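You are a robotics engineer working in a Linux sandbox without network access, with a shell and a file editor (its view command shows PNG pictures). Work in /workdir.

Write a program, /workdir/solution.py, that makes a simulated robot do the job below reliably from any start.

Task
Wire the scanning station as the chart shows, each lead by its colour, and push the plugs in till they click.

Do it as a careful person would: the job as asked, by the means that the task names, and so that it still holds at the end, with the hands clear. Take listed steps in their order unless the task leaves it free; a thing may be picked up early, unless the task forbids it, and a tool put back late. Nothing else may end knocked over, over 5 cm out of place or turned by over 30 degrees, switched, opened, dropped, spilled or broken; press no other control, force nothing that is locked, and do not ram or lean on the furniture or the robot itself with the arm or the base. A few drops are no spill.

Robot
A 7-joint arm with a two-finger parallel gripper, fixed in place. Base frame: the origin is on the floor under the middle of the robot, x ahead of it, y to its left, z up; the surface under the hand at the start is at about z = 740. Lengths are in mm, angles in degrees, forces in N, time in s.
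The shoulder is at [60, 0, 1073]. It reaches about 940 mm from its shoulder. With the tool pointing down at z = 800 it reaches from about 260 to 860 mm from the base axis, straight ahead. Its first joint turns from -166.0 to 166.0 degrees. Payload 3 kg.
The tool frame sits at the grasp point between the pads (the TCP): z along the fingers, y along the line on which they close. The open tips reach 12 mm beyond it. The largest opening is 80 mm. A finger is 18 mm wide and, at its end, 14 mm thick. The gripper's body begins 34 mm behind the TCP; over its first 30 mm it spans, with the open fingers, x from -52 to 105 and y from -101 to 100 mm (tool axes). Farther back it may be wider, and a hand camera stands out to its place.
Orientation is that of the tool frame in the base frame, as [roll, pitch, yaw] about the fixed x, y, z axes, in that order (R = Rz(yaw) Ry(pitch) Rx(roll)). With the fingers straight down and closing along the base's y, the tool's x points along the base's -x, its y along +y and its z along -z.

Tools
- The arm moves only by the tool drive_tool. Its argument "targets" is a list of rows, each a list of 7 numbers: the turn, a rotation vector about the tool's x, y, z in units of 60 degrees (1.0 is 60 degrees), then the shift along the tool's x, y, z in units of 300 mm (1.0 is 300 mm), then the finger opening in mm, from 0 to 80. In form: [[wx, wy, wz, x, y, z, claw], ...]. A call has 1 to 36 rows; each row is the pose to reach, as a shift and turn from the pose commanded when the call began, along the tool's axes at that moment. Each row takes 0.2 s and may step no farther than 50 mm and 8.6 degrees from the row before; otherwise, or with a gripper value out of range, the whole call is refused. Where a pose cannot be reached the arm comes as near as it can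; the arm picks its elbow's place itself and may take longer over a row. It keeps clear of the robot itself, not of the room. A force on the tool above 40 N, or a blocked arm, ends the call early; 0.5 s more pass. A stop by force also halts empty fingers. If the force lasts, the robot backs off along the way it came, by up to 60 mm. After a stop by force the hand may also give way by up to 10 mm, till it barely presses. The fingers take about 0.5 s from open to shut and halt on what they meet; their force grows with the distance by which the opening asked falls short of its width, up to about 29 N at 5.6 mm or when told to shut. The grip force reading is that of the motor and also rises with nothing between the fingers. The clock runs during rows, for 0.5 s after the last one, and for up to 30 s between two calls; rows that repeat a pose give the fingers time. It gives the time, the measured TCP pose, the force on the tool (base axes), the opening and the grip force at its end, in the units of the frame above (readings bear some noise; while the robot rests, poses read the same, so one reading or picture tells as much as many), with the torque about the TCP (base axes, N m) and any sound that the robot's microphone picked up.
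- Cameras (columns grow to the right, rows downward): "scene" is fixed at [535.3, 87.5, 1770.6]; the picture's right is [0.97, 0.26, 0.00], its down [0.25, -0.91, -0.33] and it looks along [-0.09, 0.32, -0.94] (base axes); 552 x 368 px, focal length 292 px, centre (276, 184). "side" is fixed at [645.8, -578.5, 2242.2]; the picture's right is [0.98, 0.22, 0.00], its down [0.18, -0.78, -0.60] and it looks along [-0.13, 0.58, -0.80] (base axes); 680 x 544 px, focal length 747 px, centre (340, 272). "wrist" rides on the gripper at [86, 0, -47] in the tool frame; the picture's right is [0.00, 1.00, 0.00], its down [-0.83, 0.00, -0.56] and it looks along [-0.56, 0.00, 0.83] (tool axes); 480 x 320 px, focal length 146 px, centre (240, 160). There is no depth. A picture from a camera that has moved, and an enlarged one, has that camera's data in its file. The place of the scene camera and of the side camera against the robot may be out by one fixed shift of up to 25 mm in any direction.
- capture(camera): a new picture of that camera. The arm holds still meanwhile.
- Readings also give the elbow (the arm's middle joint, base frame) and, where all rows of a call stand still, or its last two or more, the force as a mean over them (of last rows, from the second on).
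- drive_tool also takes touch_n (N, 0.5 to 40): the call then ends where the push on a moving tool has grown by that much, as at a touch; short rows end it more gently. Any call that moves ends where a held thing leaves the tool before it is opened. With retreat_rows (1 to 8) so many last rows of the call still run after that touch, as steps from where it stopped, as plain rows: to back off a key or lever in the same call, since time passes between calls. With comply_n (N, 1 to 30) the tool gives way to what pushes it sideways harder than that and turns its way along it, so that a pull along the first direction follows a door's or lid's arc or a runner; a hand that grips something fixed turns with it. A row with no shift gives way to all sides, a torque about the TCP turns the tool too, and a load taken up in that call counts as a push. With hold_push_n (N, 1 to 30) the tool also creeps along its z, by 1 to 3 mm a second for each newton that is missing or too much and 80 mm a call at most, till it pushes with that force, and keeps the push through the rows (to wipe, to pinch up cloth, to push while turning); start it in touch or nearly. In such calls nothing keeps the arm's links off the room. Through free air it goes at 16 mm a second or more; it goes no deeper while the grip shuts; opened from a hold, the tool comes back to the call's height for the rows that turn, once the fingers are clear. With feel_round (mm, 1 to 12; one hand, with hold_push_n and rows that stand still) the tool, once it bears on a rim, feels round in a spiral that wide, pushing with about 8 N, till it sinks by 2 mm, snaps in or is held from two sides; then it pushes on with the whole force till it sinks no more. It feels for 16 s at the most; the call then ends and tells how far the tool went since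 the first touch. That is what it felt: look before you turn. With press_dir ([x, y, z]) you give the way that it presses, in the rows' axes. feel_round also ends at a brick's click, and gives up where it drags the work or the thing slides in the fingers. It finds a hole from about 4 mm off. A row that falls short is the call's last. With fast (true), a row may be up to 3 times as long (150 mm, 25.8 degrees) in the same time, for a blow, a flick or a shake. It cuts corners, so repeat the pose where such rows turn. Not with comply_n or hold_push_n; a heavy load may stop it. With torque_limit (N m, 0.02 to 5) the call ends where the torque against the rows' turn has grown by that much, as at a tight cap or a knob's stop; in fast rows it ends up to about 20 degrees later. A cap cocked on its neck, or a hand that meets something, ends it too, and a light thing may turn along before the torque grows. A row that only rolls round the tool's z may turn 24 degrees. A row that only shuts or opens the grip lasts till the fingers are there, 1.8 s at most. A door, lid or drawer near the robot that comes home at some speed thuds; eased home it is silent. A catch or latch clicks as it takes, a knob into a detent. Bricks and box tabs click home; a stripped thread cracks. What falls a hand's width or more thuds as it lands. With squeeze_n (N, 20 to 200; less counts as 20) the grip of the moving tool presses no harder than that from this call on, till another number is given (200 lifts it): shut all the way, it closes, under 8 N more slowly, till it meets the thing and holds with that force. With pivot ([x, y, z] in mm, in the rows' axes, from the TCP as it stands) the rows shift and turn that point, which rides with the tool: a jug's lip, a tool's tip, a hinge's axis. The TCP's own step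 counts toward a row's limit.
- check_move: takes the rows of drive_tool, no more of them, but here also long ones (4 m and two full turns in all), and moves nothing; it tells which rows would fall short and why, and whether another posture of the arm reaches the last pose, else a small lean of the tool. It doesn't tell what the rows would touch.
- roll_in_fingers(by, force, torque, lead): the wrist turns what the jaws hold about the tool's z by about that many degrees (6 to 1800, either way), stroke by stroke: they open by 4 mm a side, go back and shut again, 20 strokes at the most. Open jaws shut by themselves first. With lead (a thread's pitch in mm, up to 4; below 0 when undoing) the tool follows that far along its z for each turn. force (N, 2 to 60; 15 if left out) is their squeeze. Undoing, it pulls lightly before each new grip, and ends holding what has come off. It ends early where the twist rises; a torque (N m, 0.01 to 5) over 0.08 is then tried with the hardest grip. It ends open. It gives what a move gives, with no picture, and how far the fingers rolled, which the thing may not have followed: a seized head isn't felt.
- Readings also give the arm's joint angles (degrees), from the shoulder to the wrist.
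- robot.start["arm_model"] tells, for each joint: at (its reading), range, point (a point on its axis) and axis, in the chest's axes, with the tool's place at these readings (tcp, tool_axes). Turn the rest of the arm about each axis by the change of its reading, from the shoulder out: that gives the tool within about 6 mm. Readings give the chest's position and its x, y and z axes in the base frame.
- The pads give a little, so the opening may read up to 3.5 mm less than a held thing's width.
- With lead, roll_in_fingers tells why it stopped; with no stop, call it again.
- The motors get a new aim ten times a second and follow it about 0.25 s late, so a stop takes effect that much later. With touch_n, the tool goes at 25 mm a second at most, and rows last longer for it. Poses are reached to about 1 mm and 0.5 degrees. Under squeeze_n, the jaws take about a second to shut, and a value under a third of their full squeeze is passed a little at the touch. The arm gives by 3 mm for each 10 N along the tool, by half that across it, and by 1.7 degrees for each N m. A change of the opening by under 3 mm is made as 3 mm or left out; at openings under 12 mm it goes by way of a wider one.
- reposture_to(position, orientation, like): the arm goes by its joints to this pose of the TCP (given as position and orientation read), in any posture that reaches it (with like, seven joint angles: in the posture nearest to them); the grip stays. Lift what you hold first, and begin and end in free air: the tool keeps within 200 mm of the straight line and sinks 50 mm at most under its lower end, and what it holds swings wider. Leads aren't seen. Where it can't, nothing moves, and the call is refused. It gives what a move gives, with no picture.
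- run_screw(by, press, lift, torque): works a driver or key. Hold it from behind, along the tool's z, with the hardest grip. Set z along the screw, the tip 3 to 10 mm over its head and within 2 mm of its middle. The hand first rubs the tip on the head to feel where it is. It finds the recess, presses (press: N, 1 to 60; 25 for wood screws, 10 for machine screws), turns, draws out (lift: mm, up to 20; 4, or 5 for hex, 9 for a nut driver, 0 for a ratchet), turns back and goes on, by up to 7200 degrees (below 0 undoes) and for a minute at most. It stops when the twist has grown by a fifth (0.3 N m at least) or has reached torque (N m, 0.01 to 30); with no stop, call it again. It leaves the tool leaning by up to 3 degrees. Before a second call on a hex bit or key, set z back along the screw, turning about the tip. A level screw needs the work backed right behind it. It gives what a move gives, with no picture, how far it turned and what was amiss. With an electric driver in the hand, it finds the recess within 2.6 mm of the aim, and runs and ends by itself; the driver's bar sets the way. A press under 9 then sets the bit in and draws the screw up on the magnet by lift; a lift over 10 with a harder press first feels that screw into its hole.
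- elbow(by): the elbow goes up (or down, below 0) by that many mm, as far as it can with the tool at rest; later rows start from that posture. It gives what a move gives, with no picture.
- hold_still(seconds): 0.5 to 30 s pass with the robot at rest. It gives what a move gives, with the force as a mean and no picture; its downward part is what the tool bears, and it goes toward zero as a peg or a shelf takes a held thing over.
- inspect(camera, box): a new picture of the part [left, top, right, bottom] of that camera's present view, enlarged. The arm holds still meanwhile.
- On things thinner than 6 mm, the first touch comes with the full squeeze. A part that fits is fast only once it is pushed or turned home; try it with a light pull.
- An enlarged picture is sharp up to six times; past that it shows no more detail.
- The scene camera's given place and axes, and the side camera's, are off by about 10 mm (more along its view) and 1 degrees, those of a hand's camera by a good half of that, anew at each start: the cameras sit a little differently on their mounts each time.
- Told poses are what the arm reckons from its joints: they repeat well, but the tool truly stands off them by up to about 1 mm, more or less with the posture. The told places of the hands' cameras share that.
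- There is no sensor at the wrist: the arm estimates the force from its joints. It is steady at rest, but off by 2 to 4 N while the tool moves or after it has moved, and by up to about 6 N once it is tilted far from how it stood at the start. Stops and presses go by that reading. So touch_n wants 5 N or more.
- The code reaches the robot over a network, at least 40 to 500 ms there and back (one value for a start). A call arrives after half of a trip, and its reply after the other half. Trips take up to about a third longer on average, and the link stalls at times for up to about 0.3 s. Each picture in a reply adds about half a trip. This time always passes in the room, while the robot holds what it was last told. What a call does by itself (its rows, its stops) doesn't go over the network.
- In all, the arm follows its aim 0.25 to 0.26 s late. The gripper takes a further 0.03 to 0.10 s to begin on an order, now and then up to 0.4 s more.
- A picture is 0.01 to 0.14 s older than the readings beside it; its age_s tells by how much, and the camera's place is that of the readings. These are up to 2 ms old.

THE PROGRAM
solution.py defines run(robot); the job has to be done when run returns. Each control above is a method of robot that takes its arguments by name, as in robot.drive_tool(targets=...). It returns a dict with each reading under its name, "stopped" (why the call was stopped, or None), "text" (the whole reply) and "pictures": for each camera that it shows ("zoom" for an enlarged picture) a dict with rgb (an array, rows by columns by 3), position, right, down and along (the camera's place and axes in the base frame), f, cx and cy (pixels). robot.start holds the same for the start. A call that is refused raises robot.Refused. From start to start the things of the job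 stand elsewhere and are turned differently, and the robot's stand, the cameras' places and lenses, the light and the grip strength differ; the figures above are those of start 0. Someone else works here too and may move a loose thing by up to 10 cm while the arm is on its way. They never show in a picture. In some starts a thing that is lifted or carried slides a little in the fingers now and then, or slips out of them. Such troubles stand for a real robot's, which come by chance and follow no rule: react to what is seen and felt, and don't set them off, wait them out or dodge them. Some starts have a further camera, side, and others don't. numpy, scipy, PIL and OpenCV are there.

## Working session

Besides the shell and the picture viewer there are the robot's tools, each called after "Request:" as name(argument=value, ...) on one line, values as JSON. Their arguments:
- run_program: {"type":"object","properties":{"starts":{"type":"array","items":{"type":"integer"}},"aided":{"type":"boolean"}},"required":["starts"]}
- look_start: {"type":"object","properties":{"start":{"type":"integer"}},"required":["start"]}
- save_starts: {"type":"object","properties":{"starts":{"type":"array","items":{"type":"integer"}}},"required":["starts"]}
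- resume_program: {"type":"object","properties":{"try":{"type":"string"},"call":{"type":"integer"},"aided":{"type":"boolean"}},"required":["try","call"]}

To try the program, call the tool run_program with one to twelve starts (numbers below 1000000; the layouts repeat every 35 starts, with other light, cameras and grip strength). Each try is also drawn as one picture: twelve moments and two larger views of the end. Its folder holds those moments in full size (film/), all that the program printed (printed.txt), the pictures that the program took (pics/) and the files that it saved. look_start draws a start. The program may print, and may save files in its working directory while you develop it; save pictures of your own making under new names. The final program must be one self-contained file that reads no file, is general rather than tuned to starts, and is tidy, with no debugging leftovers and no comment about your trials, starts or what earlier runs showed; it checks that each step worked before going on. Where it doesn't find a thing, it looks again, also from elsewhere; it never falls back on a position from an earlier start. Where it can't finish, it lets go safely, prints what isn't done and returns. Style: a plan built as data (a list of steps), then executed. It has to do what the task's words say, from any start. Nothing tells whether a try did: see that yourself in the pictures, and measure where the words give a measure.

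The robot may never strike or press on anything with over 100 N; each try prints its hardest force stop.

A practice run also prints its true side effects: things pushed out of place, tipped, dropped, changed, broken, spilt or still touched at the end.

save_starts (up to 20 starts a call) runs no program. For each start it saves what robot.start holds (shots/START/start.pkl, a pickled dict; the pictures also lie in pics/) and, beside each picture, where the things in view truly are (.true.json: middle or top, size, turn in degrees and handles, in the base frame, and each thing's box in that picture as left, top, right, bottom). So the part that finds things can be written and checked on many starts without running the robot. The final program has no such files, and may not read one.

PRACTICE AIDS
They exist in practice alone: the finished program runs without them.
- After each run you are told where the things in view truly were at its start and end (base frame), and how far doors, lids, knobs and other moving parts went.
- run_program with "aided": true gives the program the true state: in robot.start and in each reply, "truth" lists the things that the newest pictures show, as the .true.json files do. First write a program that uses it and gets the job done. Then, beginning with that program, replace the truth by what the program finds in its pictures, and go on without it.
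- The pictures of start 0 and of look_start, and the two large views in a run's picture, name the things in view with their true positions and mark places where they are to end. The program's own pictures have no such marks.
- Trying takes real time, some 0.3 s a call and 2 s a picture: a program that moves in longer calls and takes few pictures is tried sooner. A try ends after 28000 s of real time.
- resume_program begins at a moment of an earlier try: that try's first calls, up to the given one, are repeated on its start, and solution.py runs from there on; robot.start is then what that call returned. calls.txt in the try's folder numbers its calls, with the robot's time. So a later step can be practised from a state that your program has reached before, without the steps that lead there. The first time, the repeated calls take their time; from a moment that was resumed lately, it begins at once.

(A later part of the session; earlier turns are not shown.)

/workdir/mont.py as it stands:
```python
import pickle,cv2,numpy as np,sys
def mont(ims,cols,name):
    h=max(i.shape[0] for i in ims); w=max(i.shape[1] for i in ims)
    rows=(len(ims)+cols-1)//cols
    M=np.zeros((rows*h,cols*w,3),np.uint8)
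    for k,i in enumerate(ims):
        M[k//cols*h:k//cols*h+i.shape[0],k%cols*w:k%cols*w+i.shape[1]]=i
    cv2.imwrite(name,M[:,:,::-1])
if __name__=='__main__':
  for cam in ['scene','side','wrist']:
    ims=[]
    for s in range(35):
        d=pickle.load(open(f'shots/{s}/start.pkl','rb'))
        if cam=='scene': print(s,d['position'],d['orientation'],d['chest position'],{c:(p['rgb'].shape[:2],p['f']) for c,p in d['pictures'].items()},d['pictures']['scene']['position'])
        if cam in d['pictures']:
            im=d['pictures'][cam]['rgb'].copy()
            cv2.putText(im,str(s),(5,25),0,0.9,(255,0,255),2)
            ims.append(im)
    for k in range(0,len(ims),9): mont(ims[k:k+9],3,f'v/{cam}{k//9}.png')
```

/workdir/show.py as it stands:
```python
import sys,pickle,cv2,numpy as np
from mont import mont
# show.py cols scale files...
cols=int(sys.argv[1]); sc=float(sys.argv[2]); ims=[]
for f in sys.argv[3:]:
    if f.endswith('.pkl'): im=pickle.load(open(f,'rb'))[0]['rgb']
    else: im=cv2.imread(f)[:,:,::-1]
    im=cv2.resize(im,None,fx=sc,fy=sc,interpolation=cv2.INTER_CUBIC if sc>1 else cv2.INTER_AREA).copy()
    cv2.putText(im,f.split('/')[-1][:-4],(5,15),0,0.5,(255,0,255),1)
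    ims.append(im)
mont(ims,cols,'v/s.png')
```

```bash
cd /workdir; cat > base.py <<'E'
import pickle, math
import numpy as np, cv2
from scipy.spatial.transform import Rotation as Rot
UP=np.array([0,0,1.])
def rot_of(r): return Rot.from_euler('xyz', r['orientation'], degrees=True).as_matrix()
def hv(h): return np.array([math.cos(math.radians(h)),math.sin(math.radians(h)),0])
def tool_rot(heading, lean=0.0, roll=0.0):
    R=np.column_stack([-hv(heading),hv(heading+90),-UP])
    return R@Rot.from_euler('y',-lean,degrees=True).as_matrix()@Rot.from_euler('x',roll,degrees=True).as_matrix()
class Arm:
    def __init__(s,robot):
        s.r=robot; s.last=robot.start; s.gap=min(80.0,robot.start['finger_gap']); s.cp=s.p; s.cR=s.R
    @property
    def p(s): return np.array(s.last['position'],float)
    @property
    def R(s): return rot_of(s.last)
    def go(s,p=None,R=None,gap=None,step=45,turn=8,hold=0,**kw):
        p=s.cp if p is None else np.asarray(p,float); R=s.cR if R is None else R
        if gap is not None: s.gap=gap
        d=s.cR.T@(p-s.cp); w=Rot.from_matrix(s.cR.T@R).as_rotvec(degrees=True)
        n=max(1,math.ceil(np.linalg.norm(d)/step),math.ceil(np.linalg.norm(w)/turn))
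        rows=[[*map(float,w*k/n/60),*map(float,d*k/n/300),float(s.gap)] for k in range(1,n+1)]
        s.last=s.r.drive_tool(targets=rows+rows[-1:]*hold,**kw)
        if s.last['stopped']: s.cp,s.cR=s.p,s.R
        else: s.cp,s.cR=p,R
        return s.last
    def cap(s,cam='wrist',box=None,name=None):
        if box is None: r=s.r.capture(camera=cam); p=r['pictures'][cam]
        else: r=s.r.inspect(camera=cam,box=[int(b) for b in box]); p=r['pictures']['zoom']
        s.truth=r.get('truth')
        if name: pickle.dump((p,{k:v for k,v in s.last.items() if k!='pictures'},r.get('truth')),open(name+'.pkl','wb'))
        return p
def project(p,X):
    d=np.asarray(X,float)-p['position']; z=d@p['along']
    return np.stack([p['cx']+p['f']*(d@p['right'])/z,p['cy']+p['f']*(d@p['down'])/z],-1)
CAM_P=np.array([86.7,-0.3,-47.4]); 
def cam_now(a):
    R=a.R; c,s=0.8265,0.5628
    return dict(position=a.p+R@CAM_P,right=R[:,1],down=R@[-c,0,-s],along=R@[-s,0,c],f=145.6,cx=240,cy=160)
def zoom_at(a,X,w=81,name=None):
    u,v=project(cam_now(a),X); h=w*2//3
    u=int(np.clip(u-w/2,0,480-w)); v=int(np.clip(v-h/2,0,320-h))
    return a.cap(box=[u,v,u+w,v+h],name=name)
S0=np.array([[239.9,714.2,782.8],[285.2,667.4,783],[347.2,604.5,783],[385.3,566.7,783],[438.9,514.3,782.8],[476,477.7,782.8],[512.4,440.7,782.8],[549.4,403.9,782.8],[628.1,324.3,782.9],[715.5,238,782.9]])
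H0=45.0
TIP={'red':10,'black':10,'green':9,'yellow':13,'blue':13}
def extra(r):
    return {k:v for k,v in r.items() if k not in ('text','clock','position','orientation','wrist_force','wrist_torque','finger_gap','grasp_force','joint angles','elbow',"joints allow a turn about the tool's z of",'chest position','chest axes','truth','pictures') and v}
E
cat > e1.py <<'E'
def run(robot):
    a=Arm(robot); f=hv(H0); l=hv(H0+90); R=tool_rot(H0)
    T=robot.start['truth']; print(type(T), str(T)[:200])
    things=T['things'] if isinstance(T,dict) else T
    k=0
    for col,idx,si in [('red',0,1),('green',1,5),('yellow',0,6)]:
        t=[t for t in things if t['name']==col+' plug'][idx]
        hd=t['yaw']+90; c=np.array(t['centre'])+hv(hd)*((t['size'][2]/2-TIP[col])-15-2)
        a.go([c[0],c[1],880],tool_rot(hd),gap=36)
        a.go([c[0],c[1],753.5])
        r=a.go(gap=0,hold=2); print('grip',r['finger_gap'],r['grasp_force'],r['wrist_force'],extra(r))
        dz=a.p[2]-(740+t['size'][1]/2)
        zoom_at(a,a.p,name=f'g{k}')
        a.go(a.cp+UP*40,step=20)
        S=S0[si]+UP*dz; reach=17+TIP[col]
        a.go(S-f*(reach+40),R,step=25)
        zoom_at(a,a.p,name=f'h{k}')
        a.go(S-f*(reach+3),R,step=25)
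        zoom_at(a,a.p,name=f'i{k}')
        for d in list(range(-2,TIP[col]+6)):
            r=a.go(S-f*(reach-d),R,hold=2); e=a.p-(S-f*reach); F=np.array(r['wrist_force'])
            print(d,np.round([e@f,e@l,e[2]],1),np.round([F@f,F@l,F[2]],1),r['finger_gap'],extra(r))
            if F@f<-30 or r['stopped']: break
        zoom_at(a,a.p,name=f'j{k}')
        for d in range(6):
            r=a.go(a.cp-f*1,R,hold=2); e=a.p-(S-f*reach); F=np.array(r['wrist_force'])
            print('back',np.round([e@f,e@l,e[2]],1),np.round([F@f,F@l,F[2]],1),r['finger_gap'],extra(r))
            if F@f>5: break
        a.go(a.cp+f*1,gap=28,hold=2)
        a.go(a.cp+UP*80-f*20)
        a.cap(name=f'k{k}')
        things=a.truth['things'] if isinstance(a.truth,dict) else a.truth
        print([t for t in things if t['name']==col+' plug'])
        things=T['things'] if isinstance(T,dict) else T
        k+=1
E
cat base.py e1.py > solution.py
```

```text
(no output)
```

Request:
run_program(starts=[0], aided=true)

```text
start 0: the program ran to its end; ended at 122 s after 112 calls; force stops 0; side effects: none; picture: runs/008_start0/film.png
truly, at the start (base frame, mm): red lead middle [152.0, 448.0, 743.0]; red plug middle [224.0, 546.0, 746.0], turned -54.0 degrees; red plug middle [266.0, 488.0, 746.0], turned -54.0 degrees; black lead middle [602.0, 50.0, 743.0]; black plug middle [623.0, 169.0, 746.0], turned -28.0 degrees; black plug middle [687.0, 135.0, 746.0], turned -28.0 degrees; green lead middle [275.0, 380.0, 743.0]; green plug middle [331.0, 488.0, 746.0], turned -44.0 degrees; green plug middle [382.0, 438.0, 746.0], turned -45.0 degrees; yellow lead middle [399.0, 257.0, 743.0]; yellow plug middle [448.0, 370.0, 747.0], turned -41.0 degrees; yellow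 plug middle [503.0, 323.0, 747.0], turned -41.0 degrees; blue lead middle [41.0, 538.0, 742.0]; blue plug middle [131.0, 621.0, 747.0], turned -65.0 degrees; blue plug middle [162.0, 556.0, 747.0], turned -65.0 degrees
truly, at the end (base frame, mm): red lead middle [167.0, 542.0, 755.0]; red plug middle [275.0, 657.0, 782.0], turned -45.0 degrees; red plug middle [270.0, 490.0, 746.0], turned -80.0 degrees; black lead middle [602.0, 50.0, 743.0]; black plug middle [623.0, 169.0, 746.0], turned -28.0 degrees; black plug middle [687.0, 135.0, 746.0], turned -28.0 degrees; green lead middle [325.0, 390.0, 748.0]; green plug middle [331.0, 488.0, 746.0], turned -44.0 degrees; green plug middle [465.0, 465.0, 780.0], turned -43.0 degrees; yellow lead middle [418.0, 299.0, 751.0]; yellow plug middle [503.0, 431.0, 782.0], turned -45.0 degrees; yellow plug middle [503.0, 323.0, 747.0], turned -40.0 degrees; blue lead middle [41.0, 538.0, 742.0]; blue plug middle [131.0, 621.0, 747.0], turned -65.0 degrees; blue plug middle [162.0, 556.0, 747.0], turned -65.0 degrees
w': -45.0, 'tilt': 92, 'foot_top_z': [774.0, 788.0]}]
grip 15.3 28.9 [-0.7, 1.8, 7.1] {'mean force': [-1.27, 1.07, 7.56]}
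-2 [-2.5 -0.6 -0.1] [-1.  -1.8 -0.5] 15.1 {'mean force': [0.67, -1.93, -0.5]}
-1 [-0.8  0.1 -0.1] [-2.3 -0.4 -0.8] 15.1 {'mean force': [-1.19, -1.86, -0.76]}
0 [-0.1 -0.4 -0.2] [-2.4 -0.4  0.5] 15.1 {'mean force': [-1.28, -2.04, 0.18]}
1 [ 1.3 -0.1 -0.2] [-1.3  0.2  1.5] 15.1 {'mean force': [-1.09, -0.87, 1.36]}
2 [ 1.4 -0.1 -0.2] [-1.3  0.3  1.5] 15.1 {'mean force': [-1.15, -0.76, 1.51]}
3 [ 2.8  0.2 -0.2] [-1.5  0.1 -0.3] 15.1 {'mean force': [-1.06, -0.95, -0.3]}
4 [ 3.4 -0.1 -0.4] [-1.6  0.9 -1. ] 15.1 {'mean force': [-1.74, -0.48, -0.99]}
5 [ 4.5 -0.2 -1.2] [-3.6 -2.6 -2.4] 15.1 {'mean force': [-0.68, -3.83, -2.11]}
6 [ 5.  -0.4 -1.2] [-3.5 -2.4 -2.8] 15.1 {'mean force': [-0.75, -4.15, -2.86]}
7 [ 5.5 -0.5 -1.1] [-4.4 -2.5 -2.8] 15.1 {'mean force': [-1.21, -4.85, -2.77]}
8 [ 6.7 -0.5 -1.2] [-5.4 -2.7 -0.7] 15.1 {'mean force': [-1.99, -5.73, -0.68]}
9 [ 8.2 -0.6 -1.2] [-4.2 -2.2 -1.2] 15.1 {'mean force': [-1.7, -5.16, -1.11]}
10 [ 8.6 -0.6 -1.2] [-4.  -1.6 -0.9] 15.1 {'mean force': [-1.69, -4.06, -1.01]}
11 [ 9.7 -0.6 -1.1] [-4.6 -2.1 -0.8] 15.1 {'mean force': [-1.99, -5.28, -0.66]}
12 [10.1 -0.6 -1.1] [-8.8 -3.   0.8] 15.1 {'mean force': [-3.95, -8.04, 0.61]}
13 [10.2 -0.6 -1.1] [-9.8 -3.   1.1] 15.1 {'mean force': [-4.84, -9.12, 1.07]}
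14 [11.  -0.5 -1.3] [-12.5  -1.3   1.7] 15.1 {'mean force': [-7.96, -9.83, 1.66]}
15 [11.2 -0.6 -1.3] [-13.8  -1.3   1.9] 15.1 {'mean force': [-8.82, -10.59, 1.96]}
16 [11.8 -0.4 -0.9] [-16.3  -1.6   3.5] 15.1 {'mean force': [-10.42, -12.7, 3.37]}
17 [12.  -0.5 -0.9] [-17.8  -1.7   4. ] 15.1 {'mean force': [-11.49, -13.83, 3.98]}
18 [15.2 -0.5 -1.2] [-9.7 -2.1 -0.2] 15.1 {'mean force': [-5.55, -8.26, -0.03], 'heard': 'snap'}
back [15.2 -0.5 -1.2] [-5.9 -1.8 -1.3] 15.1 {'mean force': [-2.89, -5.51, -1.31]}
back [15.2 -0.5 -1.2] [-5.8 -1.8 -1.2] 15.1 {'mean force': [-2.85, -5.45, -1.29]}
back [15.2 -0.5 -1.2] [-1.6 -1.  -3. ] 15.1 {'mean force': [-0.4, -2.01, -2.9]}
back [15.2 -0.5 -1.2] [ 1.1 -1.6 -3.8] 15.1 {'mean force': [1.9, -0.42, -3.8]}
back [15.1 -0.5 -1.3] [ 5.1 -1.1 -5.3] 15.1 {'mean force': [4.43, 2.86, -5.21]}
[{'name': 'yellow plug', 'centre': [503.0, 431.0, 782.0], 'size': [16.0, 14.0, 55.0], 'yaw': -45.0, 'tilt': 90, 'foot_top_z': [775.0, 789.0]}, {'name': 'yellow plug', 'centre': [503.0, 323.0, 747.0], 'size': [16.0, 14.0, 55.0], 'yaw': -40.0, 'tilt': 90, 'foot_top_z': [740.0, 754.0]}]
```

```bash
cd /workdir; cut -c1-330 runs/008_start0/printed.txt | sed "s/{'mean force': \[[^]]*\]//" | head -52; python3 show.py 4 1 runs/008_start0/[g-j]0.pkl runs/008_start0/[g-j]1.pkl runs/008_start0/[g-j]2.pkl runs/008_start0/k?.pkl;  ls -la --time-style=full-iso runs/008_start0/{solution.py,k2.pkl} | awk '{print $7,$9}'
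```

```text
<class 'list'> [{'name': 'red lead', 'centre': [152.0, 448.0, 743.0], 'corners': [[136.0, 382.0, 742.0], [247.0, 474.0, 746.0], [205.0, 532.0, 746.0], [87.0, 446.0, 742.0]], 'top_z': 746.0}, {'name': 'red plug', 'ce
grip 12.4 29.0 [-0.2, -0.8, -0.1] }
-2 [-1.9 -0.1  0. ] [-2.  -0.1 -0.6] 12.4 }
-1 [-1.1  0.1 -0.2] [-0.   1.  -1.5] 12.4 }
0 [-0.5 -0.8 -0.1] [-0.   0.4 -0.6] 12.4 }
1 [ 0.9 -0.2 -0.2] [-1.8  0.8  0. ] 12.4 }
2 [ 1.5 -0.3 -0.5] [-1.7  0.1 -1. ] 12.4 }
3 [ 2.3  0.  -0.7] [-2.8 -1.5 -2.4] 12.4 }
4 [ 3.1 -0.1 -0.6] [-3.8 -2.  -2. ] 12.4 }
5 [ 3.7 -0.1 -0.6] [-4.7 -2.1 -1.6] 12.4 }
6 [ 4.4 -0.1 -0.6] [-6.  -1.5 -1.3] 12.4 }
7 [ 4.5 -0.1 -0.6] [-7.4 -1.7 -0.8] 12.4 }
8 [ 5.8 -0.6 -0.5] [-7.9 -1.6 -0.9] 12.4 }
9 [ 6.3 -0.5 -0.5] [-11.5  -2.7   0.3] 12.4 }
10 [ 6.5 -0.6 -0.5] [-12.3  -3.    0.6] 12.4 }
11 [ 7.1 -0.1 -0.5] [-14.4  -3.6   1.1] 12.4 }
12 [ 7.3 -0.1 -0.5] [-16.   -4.1   1.5] 12.4 }
13 [10.7 -0.4 -0.7] [-9.8 -2.9 -1.1] 12.4 , 'heard': 'snap'}
14 [11.3 -0.4 -0.7] [-10.1  -3.3   0.1] 12.4 }
15 [11.3 -0.4 -0.7] [-12.3  -3.7   0.8] 12.4 }
back [11.3 -0.3 -0.7] [-10.   -4.1   0.2] 12.4 }
back [11.3 -0.4 -0.8] [-5.7 -2.5 -1.3] 12.4 }
back [11.3 -0.4 -0.8] [-5.7 -2.5 -1.3] 12.4 }
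back [11.3 -0.4 -0.8] [-1.2 -0.8 -3. ] 12.4 }
back [11.3 -0.4 -0.8] [ 1.2 -1.2 -3.7] 12.4 }
back [11.2 -0.5 -0.8] [ 5.3  0.1 -5.1] 12.4 }
[{'name': 'red plug', 'centre': [275.0, 657.0, 782.0], 'size': [13.0, 13.0, 52.0], 'yaw': -45.0, 'tilt': 89, 'foot_top_z': [775.0, 789.0]}, {'name': 'red plug', 'centre': [270.0, 490.0, 746.0], 'size': [13.0, 13.0, 52.0], 'yaw': -80.0, 'tilt': 90, 'foot_top_z': [740.0, 753.0]}]
grip 16.3 28.8 [1.0, -0.7, 0.5] }
-2 [-2.8  0.1  0.1] [-0.6  0.1  0.7] 16.2 }
-1 [-1.2  0.3  0.1] [-2.1 -0.3 -0.3] 16.2 }
0 [-0.6 -0.1  0.1] [-1.9  0.6  0. ] 16.2 }
1 [0.8 0.5 0. ] [-1.8 -1.1 -0.6] 16.2 }
2 [ 1.5 -0.1 -0.4] [-2.9 -0.8 -0.8] 16.2 }
3 [ 2.2  0.1 -1.4] [-4.  -0.1 -2.2] 16.2 }
4 [ 3.1  0.  -1.4] [-4.9  0.4 -3. ] 16.2 }
5 [ 3.7 -0.1 -1.5] [-7.6 -0.  -1.6] 16.2 }
6 [ 3.7 -0.1 -1.4] [-8.7  0.4 -2.8] 16.2 }
7 [ 4.7 -0.2 -1.6] [-9.5 -0.4 -3.5] 16.2 }
8 [ 5.2 -0.3 -1.5] [-12.4  -0.1  -3.6] 16.2 }
9 [ 5.5 -0.4 -1.5] [-13.6  -0.4  -1.5] 16.2 }
10 [ 6.3 -0.3 -1.6] [-14.7  -0.1  -0.7] 16.2 }
11 [ 8.7 -0.2 -1.6] [-9.6 -0.1 -3.7] 16.2 }
12 [ 9.9 -0.3 -1.3] [-9.6 -0.7 -2.7] 16.2 , 'heard': 'snap'}
13 [10.2 -0.3 -1.2] [-12.8  -0.6  -1.6] 16.2 }
14 [10.2 -0.3 -1.2] [-13.5  -0.6  -1.5] 16.2 }
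back [10.2 -0.2 -1.2] [-10.8  -1.3  -2.2] 16.2 }
back [10.2 -0.3 -1.2] [-9.1  0.1 -2.8] 16.2 }
back [10.2 -0.3 -1.2] [-6.5 -0.6 -3.7] 16.2 }
back [10.2 -0.3 -1.3] [-1.6  0.1 -4.6] 16.2 }
back [10.1 -0.2 -1.3] [ 1.1 -0.8 -5.3] 16.2 }
back [10.  -0.3 -1.3] [ 4.9  0.1 -6.7] 16.2 }
[{'name': 'green plug', 'centre': [331.0, 488.0, 746.0], 'size': [17.0, 12.0, 51.0], 'yaw': -44.0, 'tilt': 90, 'foot_top_z': [740.0, 752.0]}, {'name': 'green plug', 'centre': [465.0, 466.0, 781.0], 'size': [17.0, 12.0, 51.0], 'yaw': -45.0, 'tilt': 92, 'foot_top_z': [774.0, 788.0]}]
18:07:34.939244520 runs/008_start0/k2.pkl
18:05:50.695527513 runs/008_start0/solution.py
```

View /workdir/v/s.png

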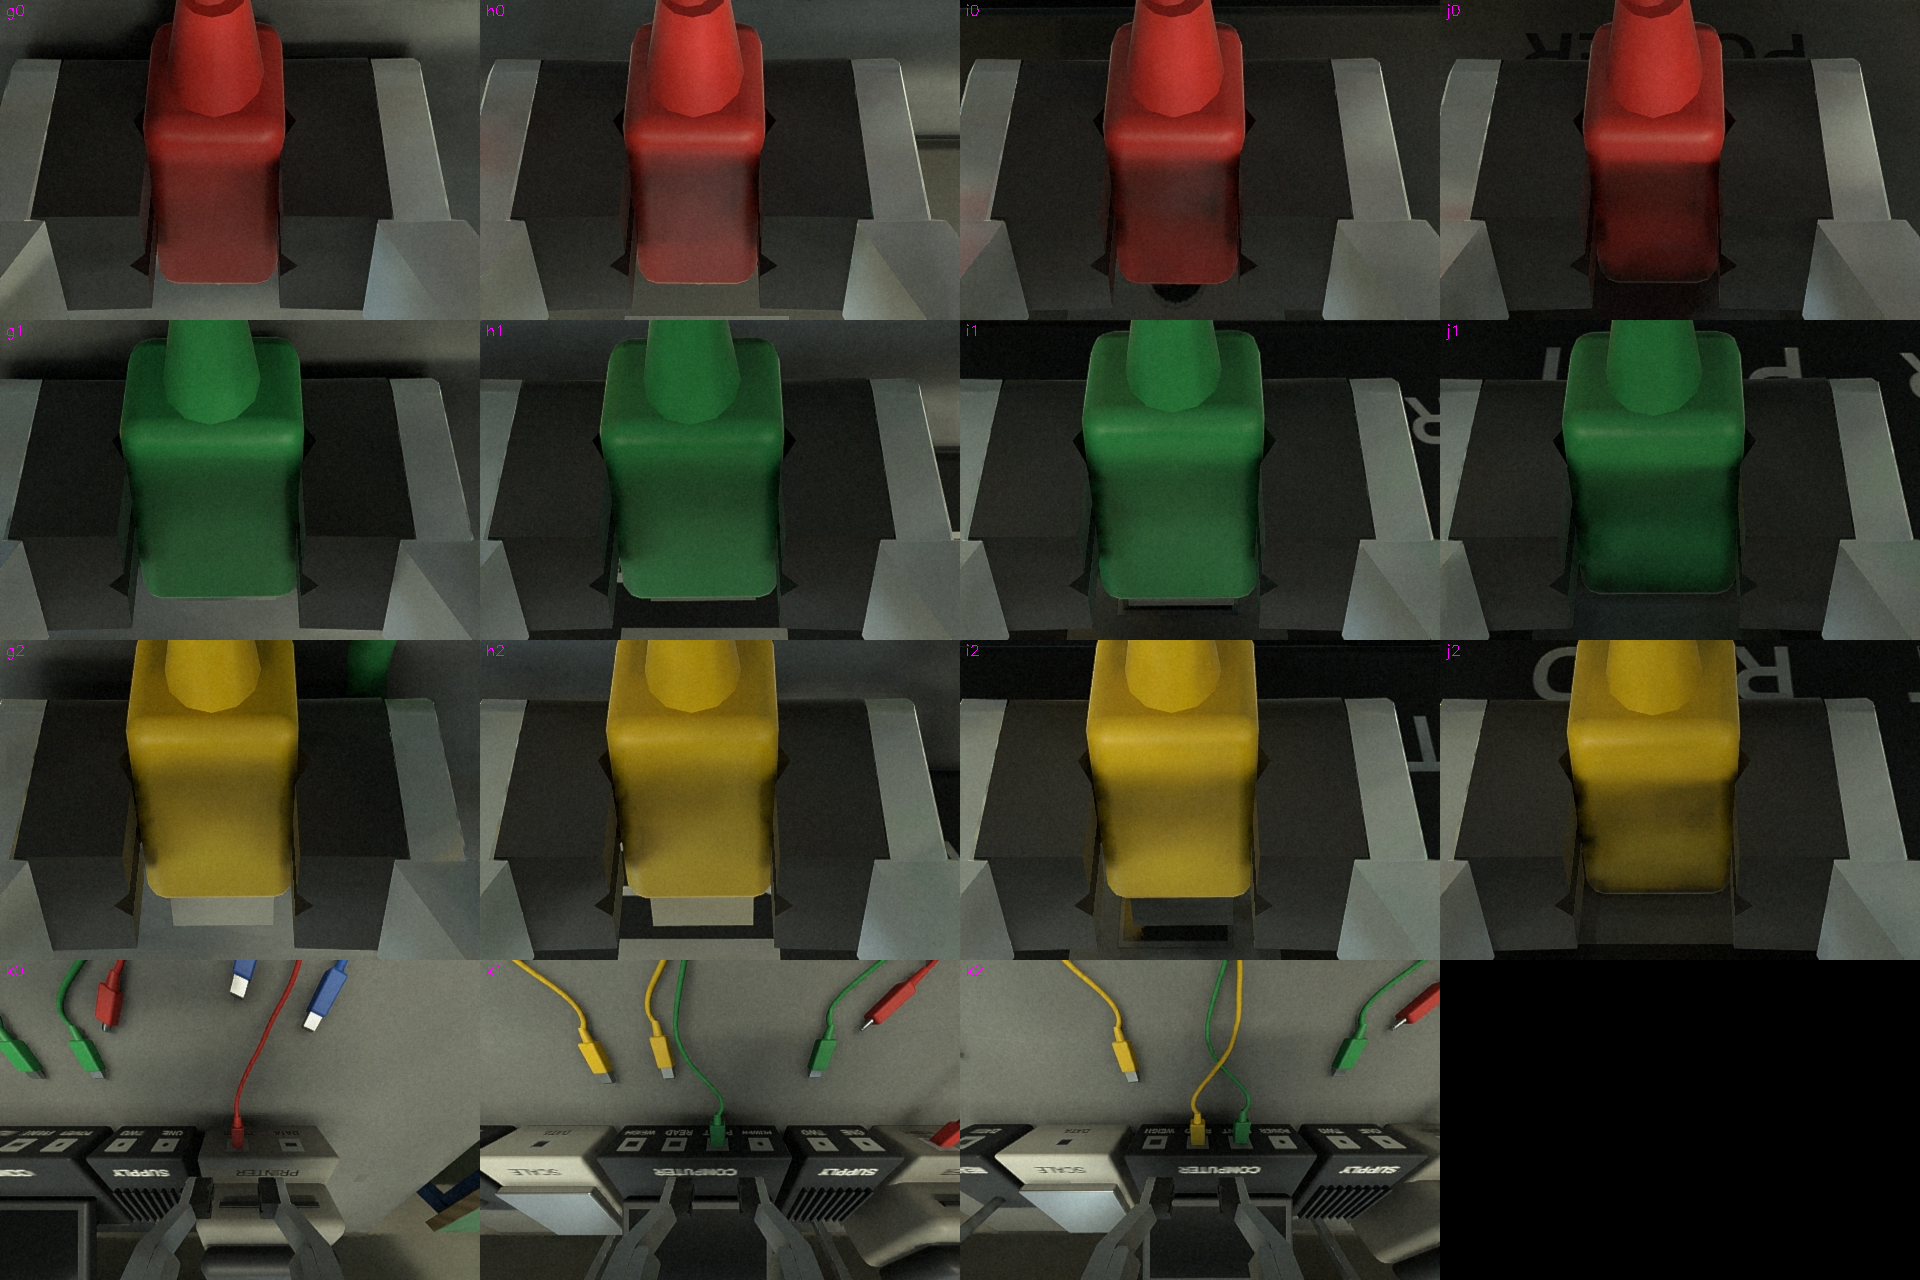

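```bash
cd /workdir; cat > st.py <<'E'
from base import *
from scipy.optimize import least_squares
from scipy import ndimage as ndi
BENCH=740.0; SOCKET_Z=BENCH+42
ALONG=np.array([334.2,269.1,180.7,127.1,52.1,0,-51.9,-104.1,-216.1,-339])
DARK=[2,3,4,5,6,7,9]
def sample(pic,img,P,border=0.0):
    d=P-pic['position']; z=d@pic['along']; z=np.where(z>5,z,1e-6)
    u=np.clip(pic['cx']-.5+pic['f']*(d@pic['right'])/z,-1e4,1e4).astype(np.float32); v=np.clip(pic['cy']-.5+pic['f']*(d@pic['down'])/z,-1e4,1e4).astype(np.float32)
    return cv2.remap(img,u,v,cv2.INTER_LINEAR,borderMode=cv2.BORDER_CONSTANT,borderValue=(border,)*4)
def find_row(pic):
    g=np.log(pic['rgb'].astype(np.float32).min(2)+12)
    res=3.0; span=np.arange(-660,661,res); c=pic['position']
    fwd=pic['along']+pic['down']; h0=math.degrees(math.atan2(fwd[1],fwd[0]))
    best=(0,None,None)
    for h in np.arange(h0-60,h0+61,1.0):
        f,l=hv(h),hv(h+90); ahead=np.arange(90,600,res)
        P=c*[1,1,0]+ahead[:,None,None]*f+span[None,:,None]*l
        at=lambda dz:sample(pic,g,P+UP*(SOCKET_Z+dz),np.nan)
        mid=at(0); sh=lambda a,n:np.roll(a,n,1)
        light=(sh(mid,3)+sh(mid,-3)+at(7.5)+at(-7.5))/4
        dark=np.maximum(np.maximum(sh(mid,7),sh(mid,-7)),at(17))
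        r=np.nan_to_num(np.clip(np.minimum(light-dark,3*(light-mid)),0,.5))*2
        r=cv2.dilate(r,np.ones((3,3)))+r*.2
        tot=sum(sh(r,-int(round(ALONG[i]/res))) for i in DARK)/1.2
        y,x=np.unravel_index(tot.argmax(),tot.shape)
        if tot[y,x]>best[0]: best=(float(tot[y,x]),P[y,x]+UP*SOCKET_Z,h)
    return best
if __name__=='__main__':
    import time
    t=time.time(); print(find_row(pickle.load(open('runs/004_start0/a0.pkl','rb'))[0]),time.time()-t)
    for s in range(35):
        d=pickle.load(open(f'shots/{s}/start.pkl','rb'))
        r=find_row(d['pictures']['wrist']); print(s,round(r[0],1),r[1].round(),r[2].round(1))
E
python3 st.py
```

```text
(6.8333330154418945, array([481.15598743, 481.07616058, 782.        ]), np.float64(45.29735000725147)) 0.9533765316009521
0 5.9 [486. 476. 782.] 45.0
1 7.0 [616. 411. 782.] 45.0
2 7.0 [479. 555. 782.] 44.9
3 7.0 [479. 548. 782.] 45.0
4 7.0 [510. 518. 782.] 46.0
5 5.8 [630. 482. 782.] 45.0
6 6.7 [570. 513. 782.] 45.3
7 3.3 [478. 549. 782.] 45.1
8 5.0 [508. 452. 782.] 44.1
9 5.3 [592. 438. 782.] 46.0
10 6.0 [545. 478. 782.] 45.0
11 6.5 [452. 515. 782.] 45.0
12 6.9 [572. 458. 782.] 44.9
13 6.4 [592. 439. 782.] 45.0
14 4.2 [923. -76. 782.] -45.0
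15 6.0 [510. 517. 782.] 45.0
16 6.4 [595. 513. 782.] 45.9
17 6.6 [471. 553. 782.] 45.0
18 7.0 [508. 520. 782.] 44.8
19 5.8 [627. 425. 782.] 44.0
20 7.0 [539. 478. 782.] 44.0
21 6.9 [506. 515. 782.] 45.1
22 5.8 [567. 495. 782.] 45.0
23 5.8 [582. 521. 782.] 46.0
24 7.0 [577. 510. 782.] 45.1
25 5.9 [516. 513. 782.] 44.0
26 5.7 [496. 509. 782.] 47.0
27 6.9 [588. 367. 782.] 45.0
28 6.9 [506. 510. 782.] 45.0
29 6.6 [548. 548. 782.] 45.0
30 6.0 [474. 545. 782.] 44.5
31 7.0 [577. 517. 782.] 45.1
32 6.2 [573. 517. 782.] 45.1
33 5.0 [478. 493. 782.] 44.1
34 6.1 [578. 442. 782.] 45.1
```

```bash
cd /workdir; sed -i '/^if __name__/,$d' st.py; cat >> st.py <<'E'
HOLE={'round':(6.6,6.6),'flat':(13.4,5.8),'sq':(13.1,9.0)}
KINDS=['flat','round','round','round','round','flat','sq','sq','sq','sq']
def template(kind,res,dark):
    W,H=(32,28) if dark else (23,19)
    ss=4
    a=(np.arange(int(W/res)*ss)+.5)/ss*res-int(W/res)*res/2; b=(np.arange(int(H/res)*ss)+.5)/ss*res-int(H/res)*res/2
    A,B=np.meshgrid(a,b); w,h=HOLE[kind]
    d=np.hypot(A,B)-w/2 if kind=='round' else np.maximum(abs(A)-w/2,abs(B)-h/2)
    T=np.where(d<0,.25,np.where(d<.7,.75,1.0)); T[(abs(A)>13)|(abs(B)>11)]=.2
    return cv2.resize(T.astype(np.float32),None,fx=1/ss,fy=1/ss,interpolation=cv2.INTER_AREA)
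def match_socket(p,X,l,i,rng=14,res=.25):
    T=template(KINDS[i],res,i in DARK); n=int(rng/res); H,W=T.shape[0]+2*n,T.shape[1]+2*n
    a=(np.arange(W)-(W-1)/2)*res; b=(np.arange(H)-(H-1)/2)*res
    P=X+a[None,:,None]*l+b[:,None,None]*UP
    I=sample(p,p['rgb'].astype(np.float32).mean(2),P)
    C=cv2.matchTemplate(I,T,cv2.TM_CCOEFF_NORMED); y,x=np.unravel_index(C.argmax(),C.shape)
    if min(x,y)<1 or max(x,y)>=2*n: return None,0
    sub=lambda m,c,q:(m-q)/(2*(m-2*c+q))
    Y=X+(x+sub(*C[y,x-1:x+2])-n)*res*l+(y+sub(*C[y-1:y+2,x])-n)*res*UP
    return Y,float(C.max())
def fix(p,c):
    A=np.column_stack([p['right'],p['down'],p['along']]); B=A@Rot.from_rotvec(c[3:6],degrees=True).as_matrix()
    return dict(p,position=p['position']+A@c[:3],right=B[:,0],down=B[:,1],along=B[:,2])
def zoom_on(a,pts,name=None,pad=6):
    uv=project(cam_now(a),pts); lo=uv.min(0)-pad; hi=uv.max(0)+pad
    w=int(min(480,max(81,hi[0]-lo[0],(hi[1]-lo[1])*1.5))//3*3); h=w*2//3; c=(lo+hi)/2
    u=int(np.clip(c[0]-w/2,0,480-w)); v=int(np.clip(c[1]-h/2,0,320-h))
    return a.cap(box=[u,v,u+w,v+h],name=name)
def locate(a):
    sc,o,h=find_row(a.r.start['pictures']['wrist'])
    az=math.degrees(math.atan2(o[1],o[0])) if sc>4.5 else 0
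    for da in [0,45,-45,90]:
        a.go(hv(az+da)*470+UP*1000,tool_rot(az+da))
        sc,o,h=find_row(a.cap(name='row'))
        print('row',az+da,round(sc,1),o.round(),round(h,1))
        if sc>5.5: break
    f,l=hv(h),hv(h+90)
    views=[]
    for k,(s,dh,d,z,le,ids) in enumerate([(-26,0,130,950,0,[4,5,6,7]),(-26,35,100,900,0,[4,5,6,7]),(-26,0,70,880,0,[4,5,6,7]),(-26,-35,100,900,0,[4,5,6,7]),(-26,0,80,850,22,[4,5,6,7]),
        (-270,0,90,890,0,[8,9]),(-160,0,90,890,0,[6,7,8,9]),(150,0,90,890,0,[1,2,3,4]),(270,0,90,890,0,[0,1,2])]):
        t=(o+l*s-hv(h+dh)*d)*[1,1,0]+UP*z
        a.go(t,tool_rot(h+dh,le))
        pts=np.array([o+l*(ALONG[i]+e)+UP*e for i in ids for e in(-22,22)])
        views.append((zoom_on(a,pts,name=f'cal{k}'),ids))
    c=np.zeros(6); X=o+ALONG[:,None]*l
    for it in range(2):
        obs=[]
        for p,ids in views:
            for i in ids:
                Y,q=match_socket(fix(p,c),X[i],l,i,rng=18 if it==0 else 8)
                if q>.85: obs.append((p,i,project(fix(p,c),Y)))
                else: print('rej',it,i,round(q,2))
        X0=X.copy()
        def res(v):
            r=[(v[6:]-X0.ravel())*.002,v[:6]*.002]
            for p,i,uv in obs:
                Y=v[6+3*i:9+3*i]; r.append((project(fix(p,v[:6]),Y)-uv)/p['f']*np.linalg.norm(Y-p['position']))
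            return np.concatenate(r)
        s=least_squares(res,np.r_[c,X.ravel()],loss='soft_l1',f_scale=.3); c=s.x[:6]; X=s.x[6:].reshape(-1,3)
        l=np.linalg.svd(X[:,:2]-X[:,:2].mean(0))[2][0]; l=np.r_[l,0]; l*=np.sign(l@hv(h+90))
    h=math.degrees(math.atan2(l[1],l[0]))-90
    print('cal',c.round(2),'rms',s.fun[36:].std().round(2),'h',round(h,2),X[5].round(1))
    print('s',((X-X[5])@l).round(1)); print('d',((X-X[5])@hv(h)).round(1)); print('z',X[:,2].round(1))
    return c,X,h
E
cat > e2.py <<'E'
def wrap(a): return (a+180)%360-180
def run(robot):
    a=Arm(robot); c,X,h=locate(a); f,l=hv(h),hv(h+90); R=tool_rot(h); o=X[5]*[1,1,0]
    pickle.dump((c,X,h),open('cal.dat','wb'))
    W=lambda s,d,z:o+l*s-f*d+UP*z
    sd=lambda P:((np.array(P)-o)@l,-(np.array(P)-o)@f)
    def plugs(col):
        out={}
        for cam in ['scene','side','wrist']:
            if cam=='side' and 'side' not in robot.start['pictures']: continue
            a.cap(cam)
            for t in a.truth:
                if t['name']==col+' plug': out[tuple(t['centre'])]=t
            if len(out)==2: break
        return [t for t in out.values() if not (sd(t['centre'])[1]<20 and t['centre'][2]>775)]
    k=0
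    for col,socks in [('red',(1,2)),('green',(5,0)),('yellow',(6,9)),('black',(3,4)),('blue',(8,7))]:
      for n,si in enumerate(socks):
        k+=1
        ts=plugs(col)
        if not ts: print(col,'none'); continue
        ts.sort(key=lambda t:sd(t['centre'])[0]); t=ts[-1] if ALONG[si]>ALONG[socks[1-n]] else ts[0]
        s0,d0=sd(t['centre'])
        a.go(W(s0,max(d0,120)-40,960),tool_rot(h,-20)); a.cap(name=f'p{k}_sv')
        hd=h+wrap(t['yaw']+90-h); P=np.array(t['centre'])+hv(hd)*((t['size'][2]/2-TIP[col])-15-2)
        print(f"{col}->{si} at s={s0:.0f} d={d0:.0f} z={t['centre'][2]} hd={hd-h:.0f} tilt={t['tilt']} ft={t['foot_top_z']}",end=' ')
        a.go([P[0],P[1],880]+hv(hd)*40,tool_rot(hd),gap=34)
        zoom_on(a,np.array([P+[x,y,0] for x in(-45,45) for y in(-45,45)]),name=f'p{k}_top')
        a.go([P[0],P[1],805])
        zoom_on(a,np.array([P+hv(hd)*x+hv(hd+90)*y for x in(-35,35) for y in(-35,35)]),name=f'p{k}_near')
        a.go([P[0],P[1],775])
        r=a.go([P[0],P[1],753.5],touch_n=8)
        r=a.go(gap=0,hold=2); print('grip',r['finger_gap'],round(a.p[2],1),end=' ')
        dz=a.p[2]-t['centre'][2] if t['centre'][2]>748 else a.p[2]-(740+t['size'][1]/2)
        zoom_at(a,a.p+hv(hd)*-3,w=102,name=f'p{k}_g')
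        a.go(a.cp+UP*45,step=10)
        S=X[si]+UP*dz; reach=17+TIP[col]
        path=[W(ALONG[si],90,800)]
        if abs(ALONG[si]-s0)>330:
            sg=np.sign(ALONG[si]-s0); path=[W(s0+sg*80,170,805),W(ALONG[si]-sg*40,170,805)]+path
        for q in path:
            r=a.go(q,R,step=25,touch_n=12)
            if r['stopped']: print('STOP',r['stopped'],r['wrist_force'],end=' ')
        zoom_at(a,a.p+f*-3,w=102,name=f'p{k}_h')
        a.go(S-f*(reach+4),R,step=25); a.go(hold=1)
        zoom_at(a,a.p+f*-3,w=102,name=f'p{k}_i')
        r=a.go(S-f*(reach-TIP[col]-12),R,step=2,touch_n=24); e=a.p-(S-f*reach); F=np.array(r['wrist_force'])
        print('push',np.round([e@f-TIP[col],e@l,e[2]],1),np.round([F@f,F@l,F[2]],1),r.get('heard'),r['stopped'])
        a.go(gap=28,hold=2)
        a.go(a.cp+UP*90-f*10)
    a.go(W(0,200,1000))
E
cat base.py <(grep -v '^from base' st.py) e2.py > solution.py
```

```text
(no output)
```

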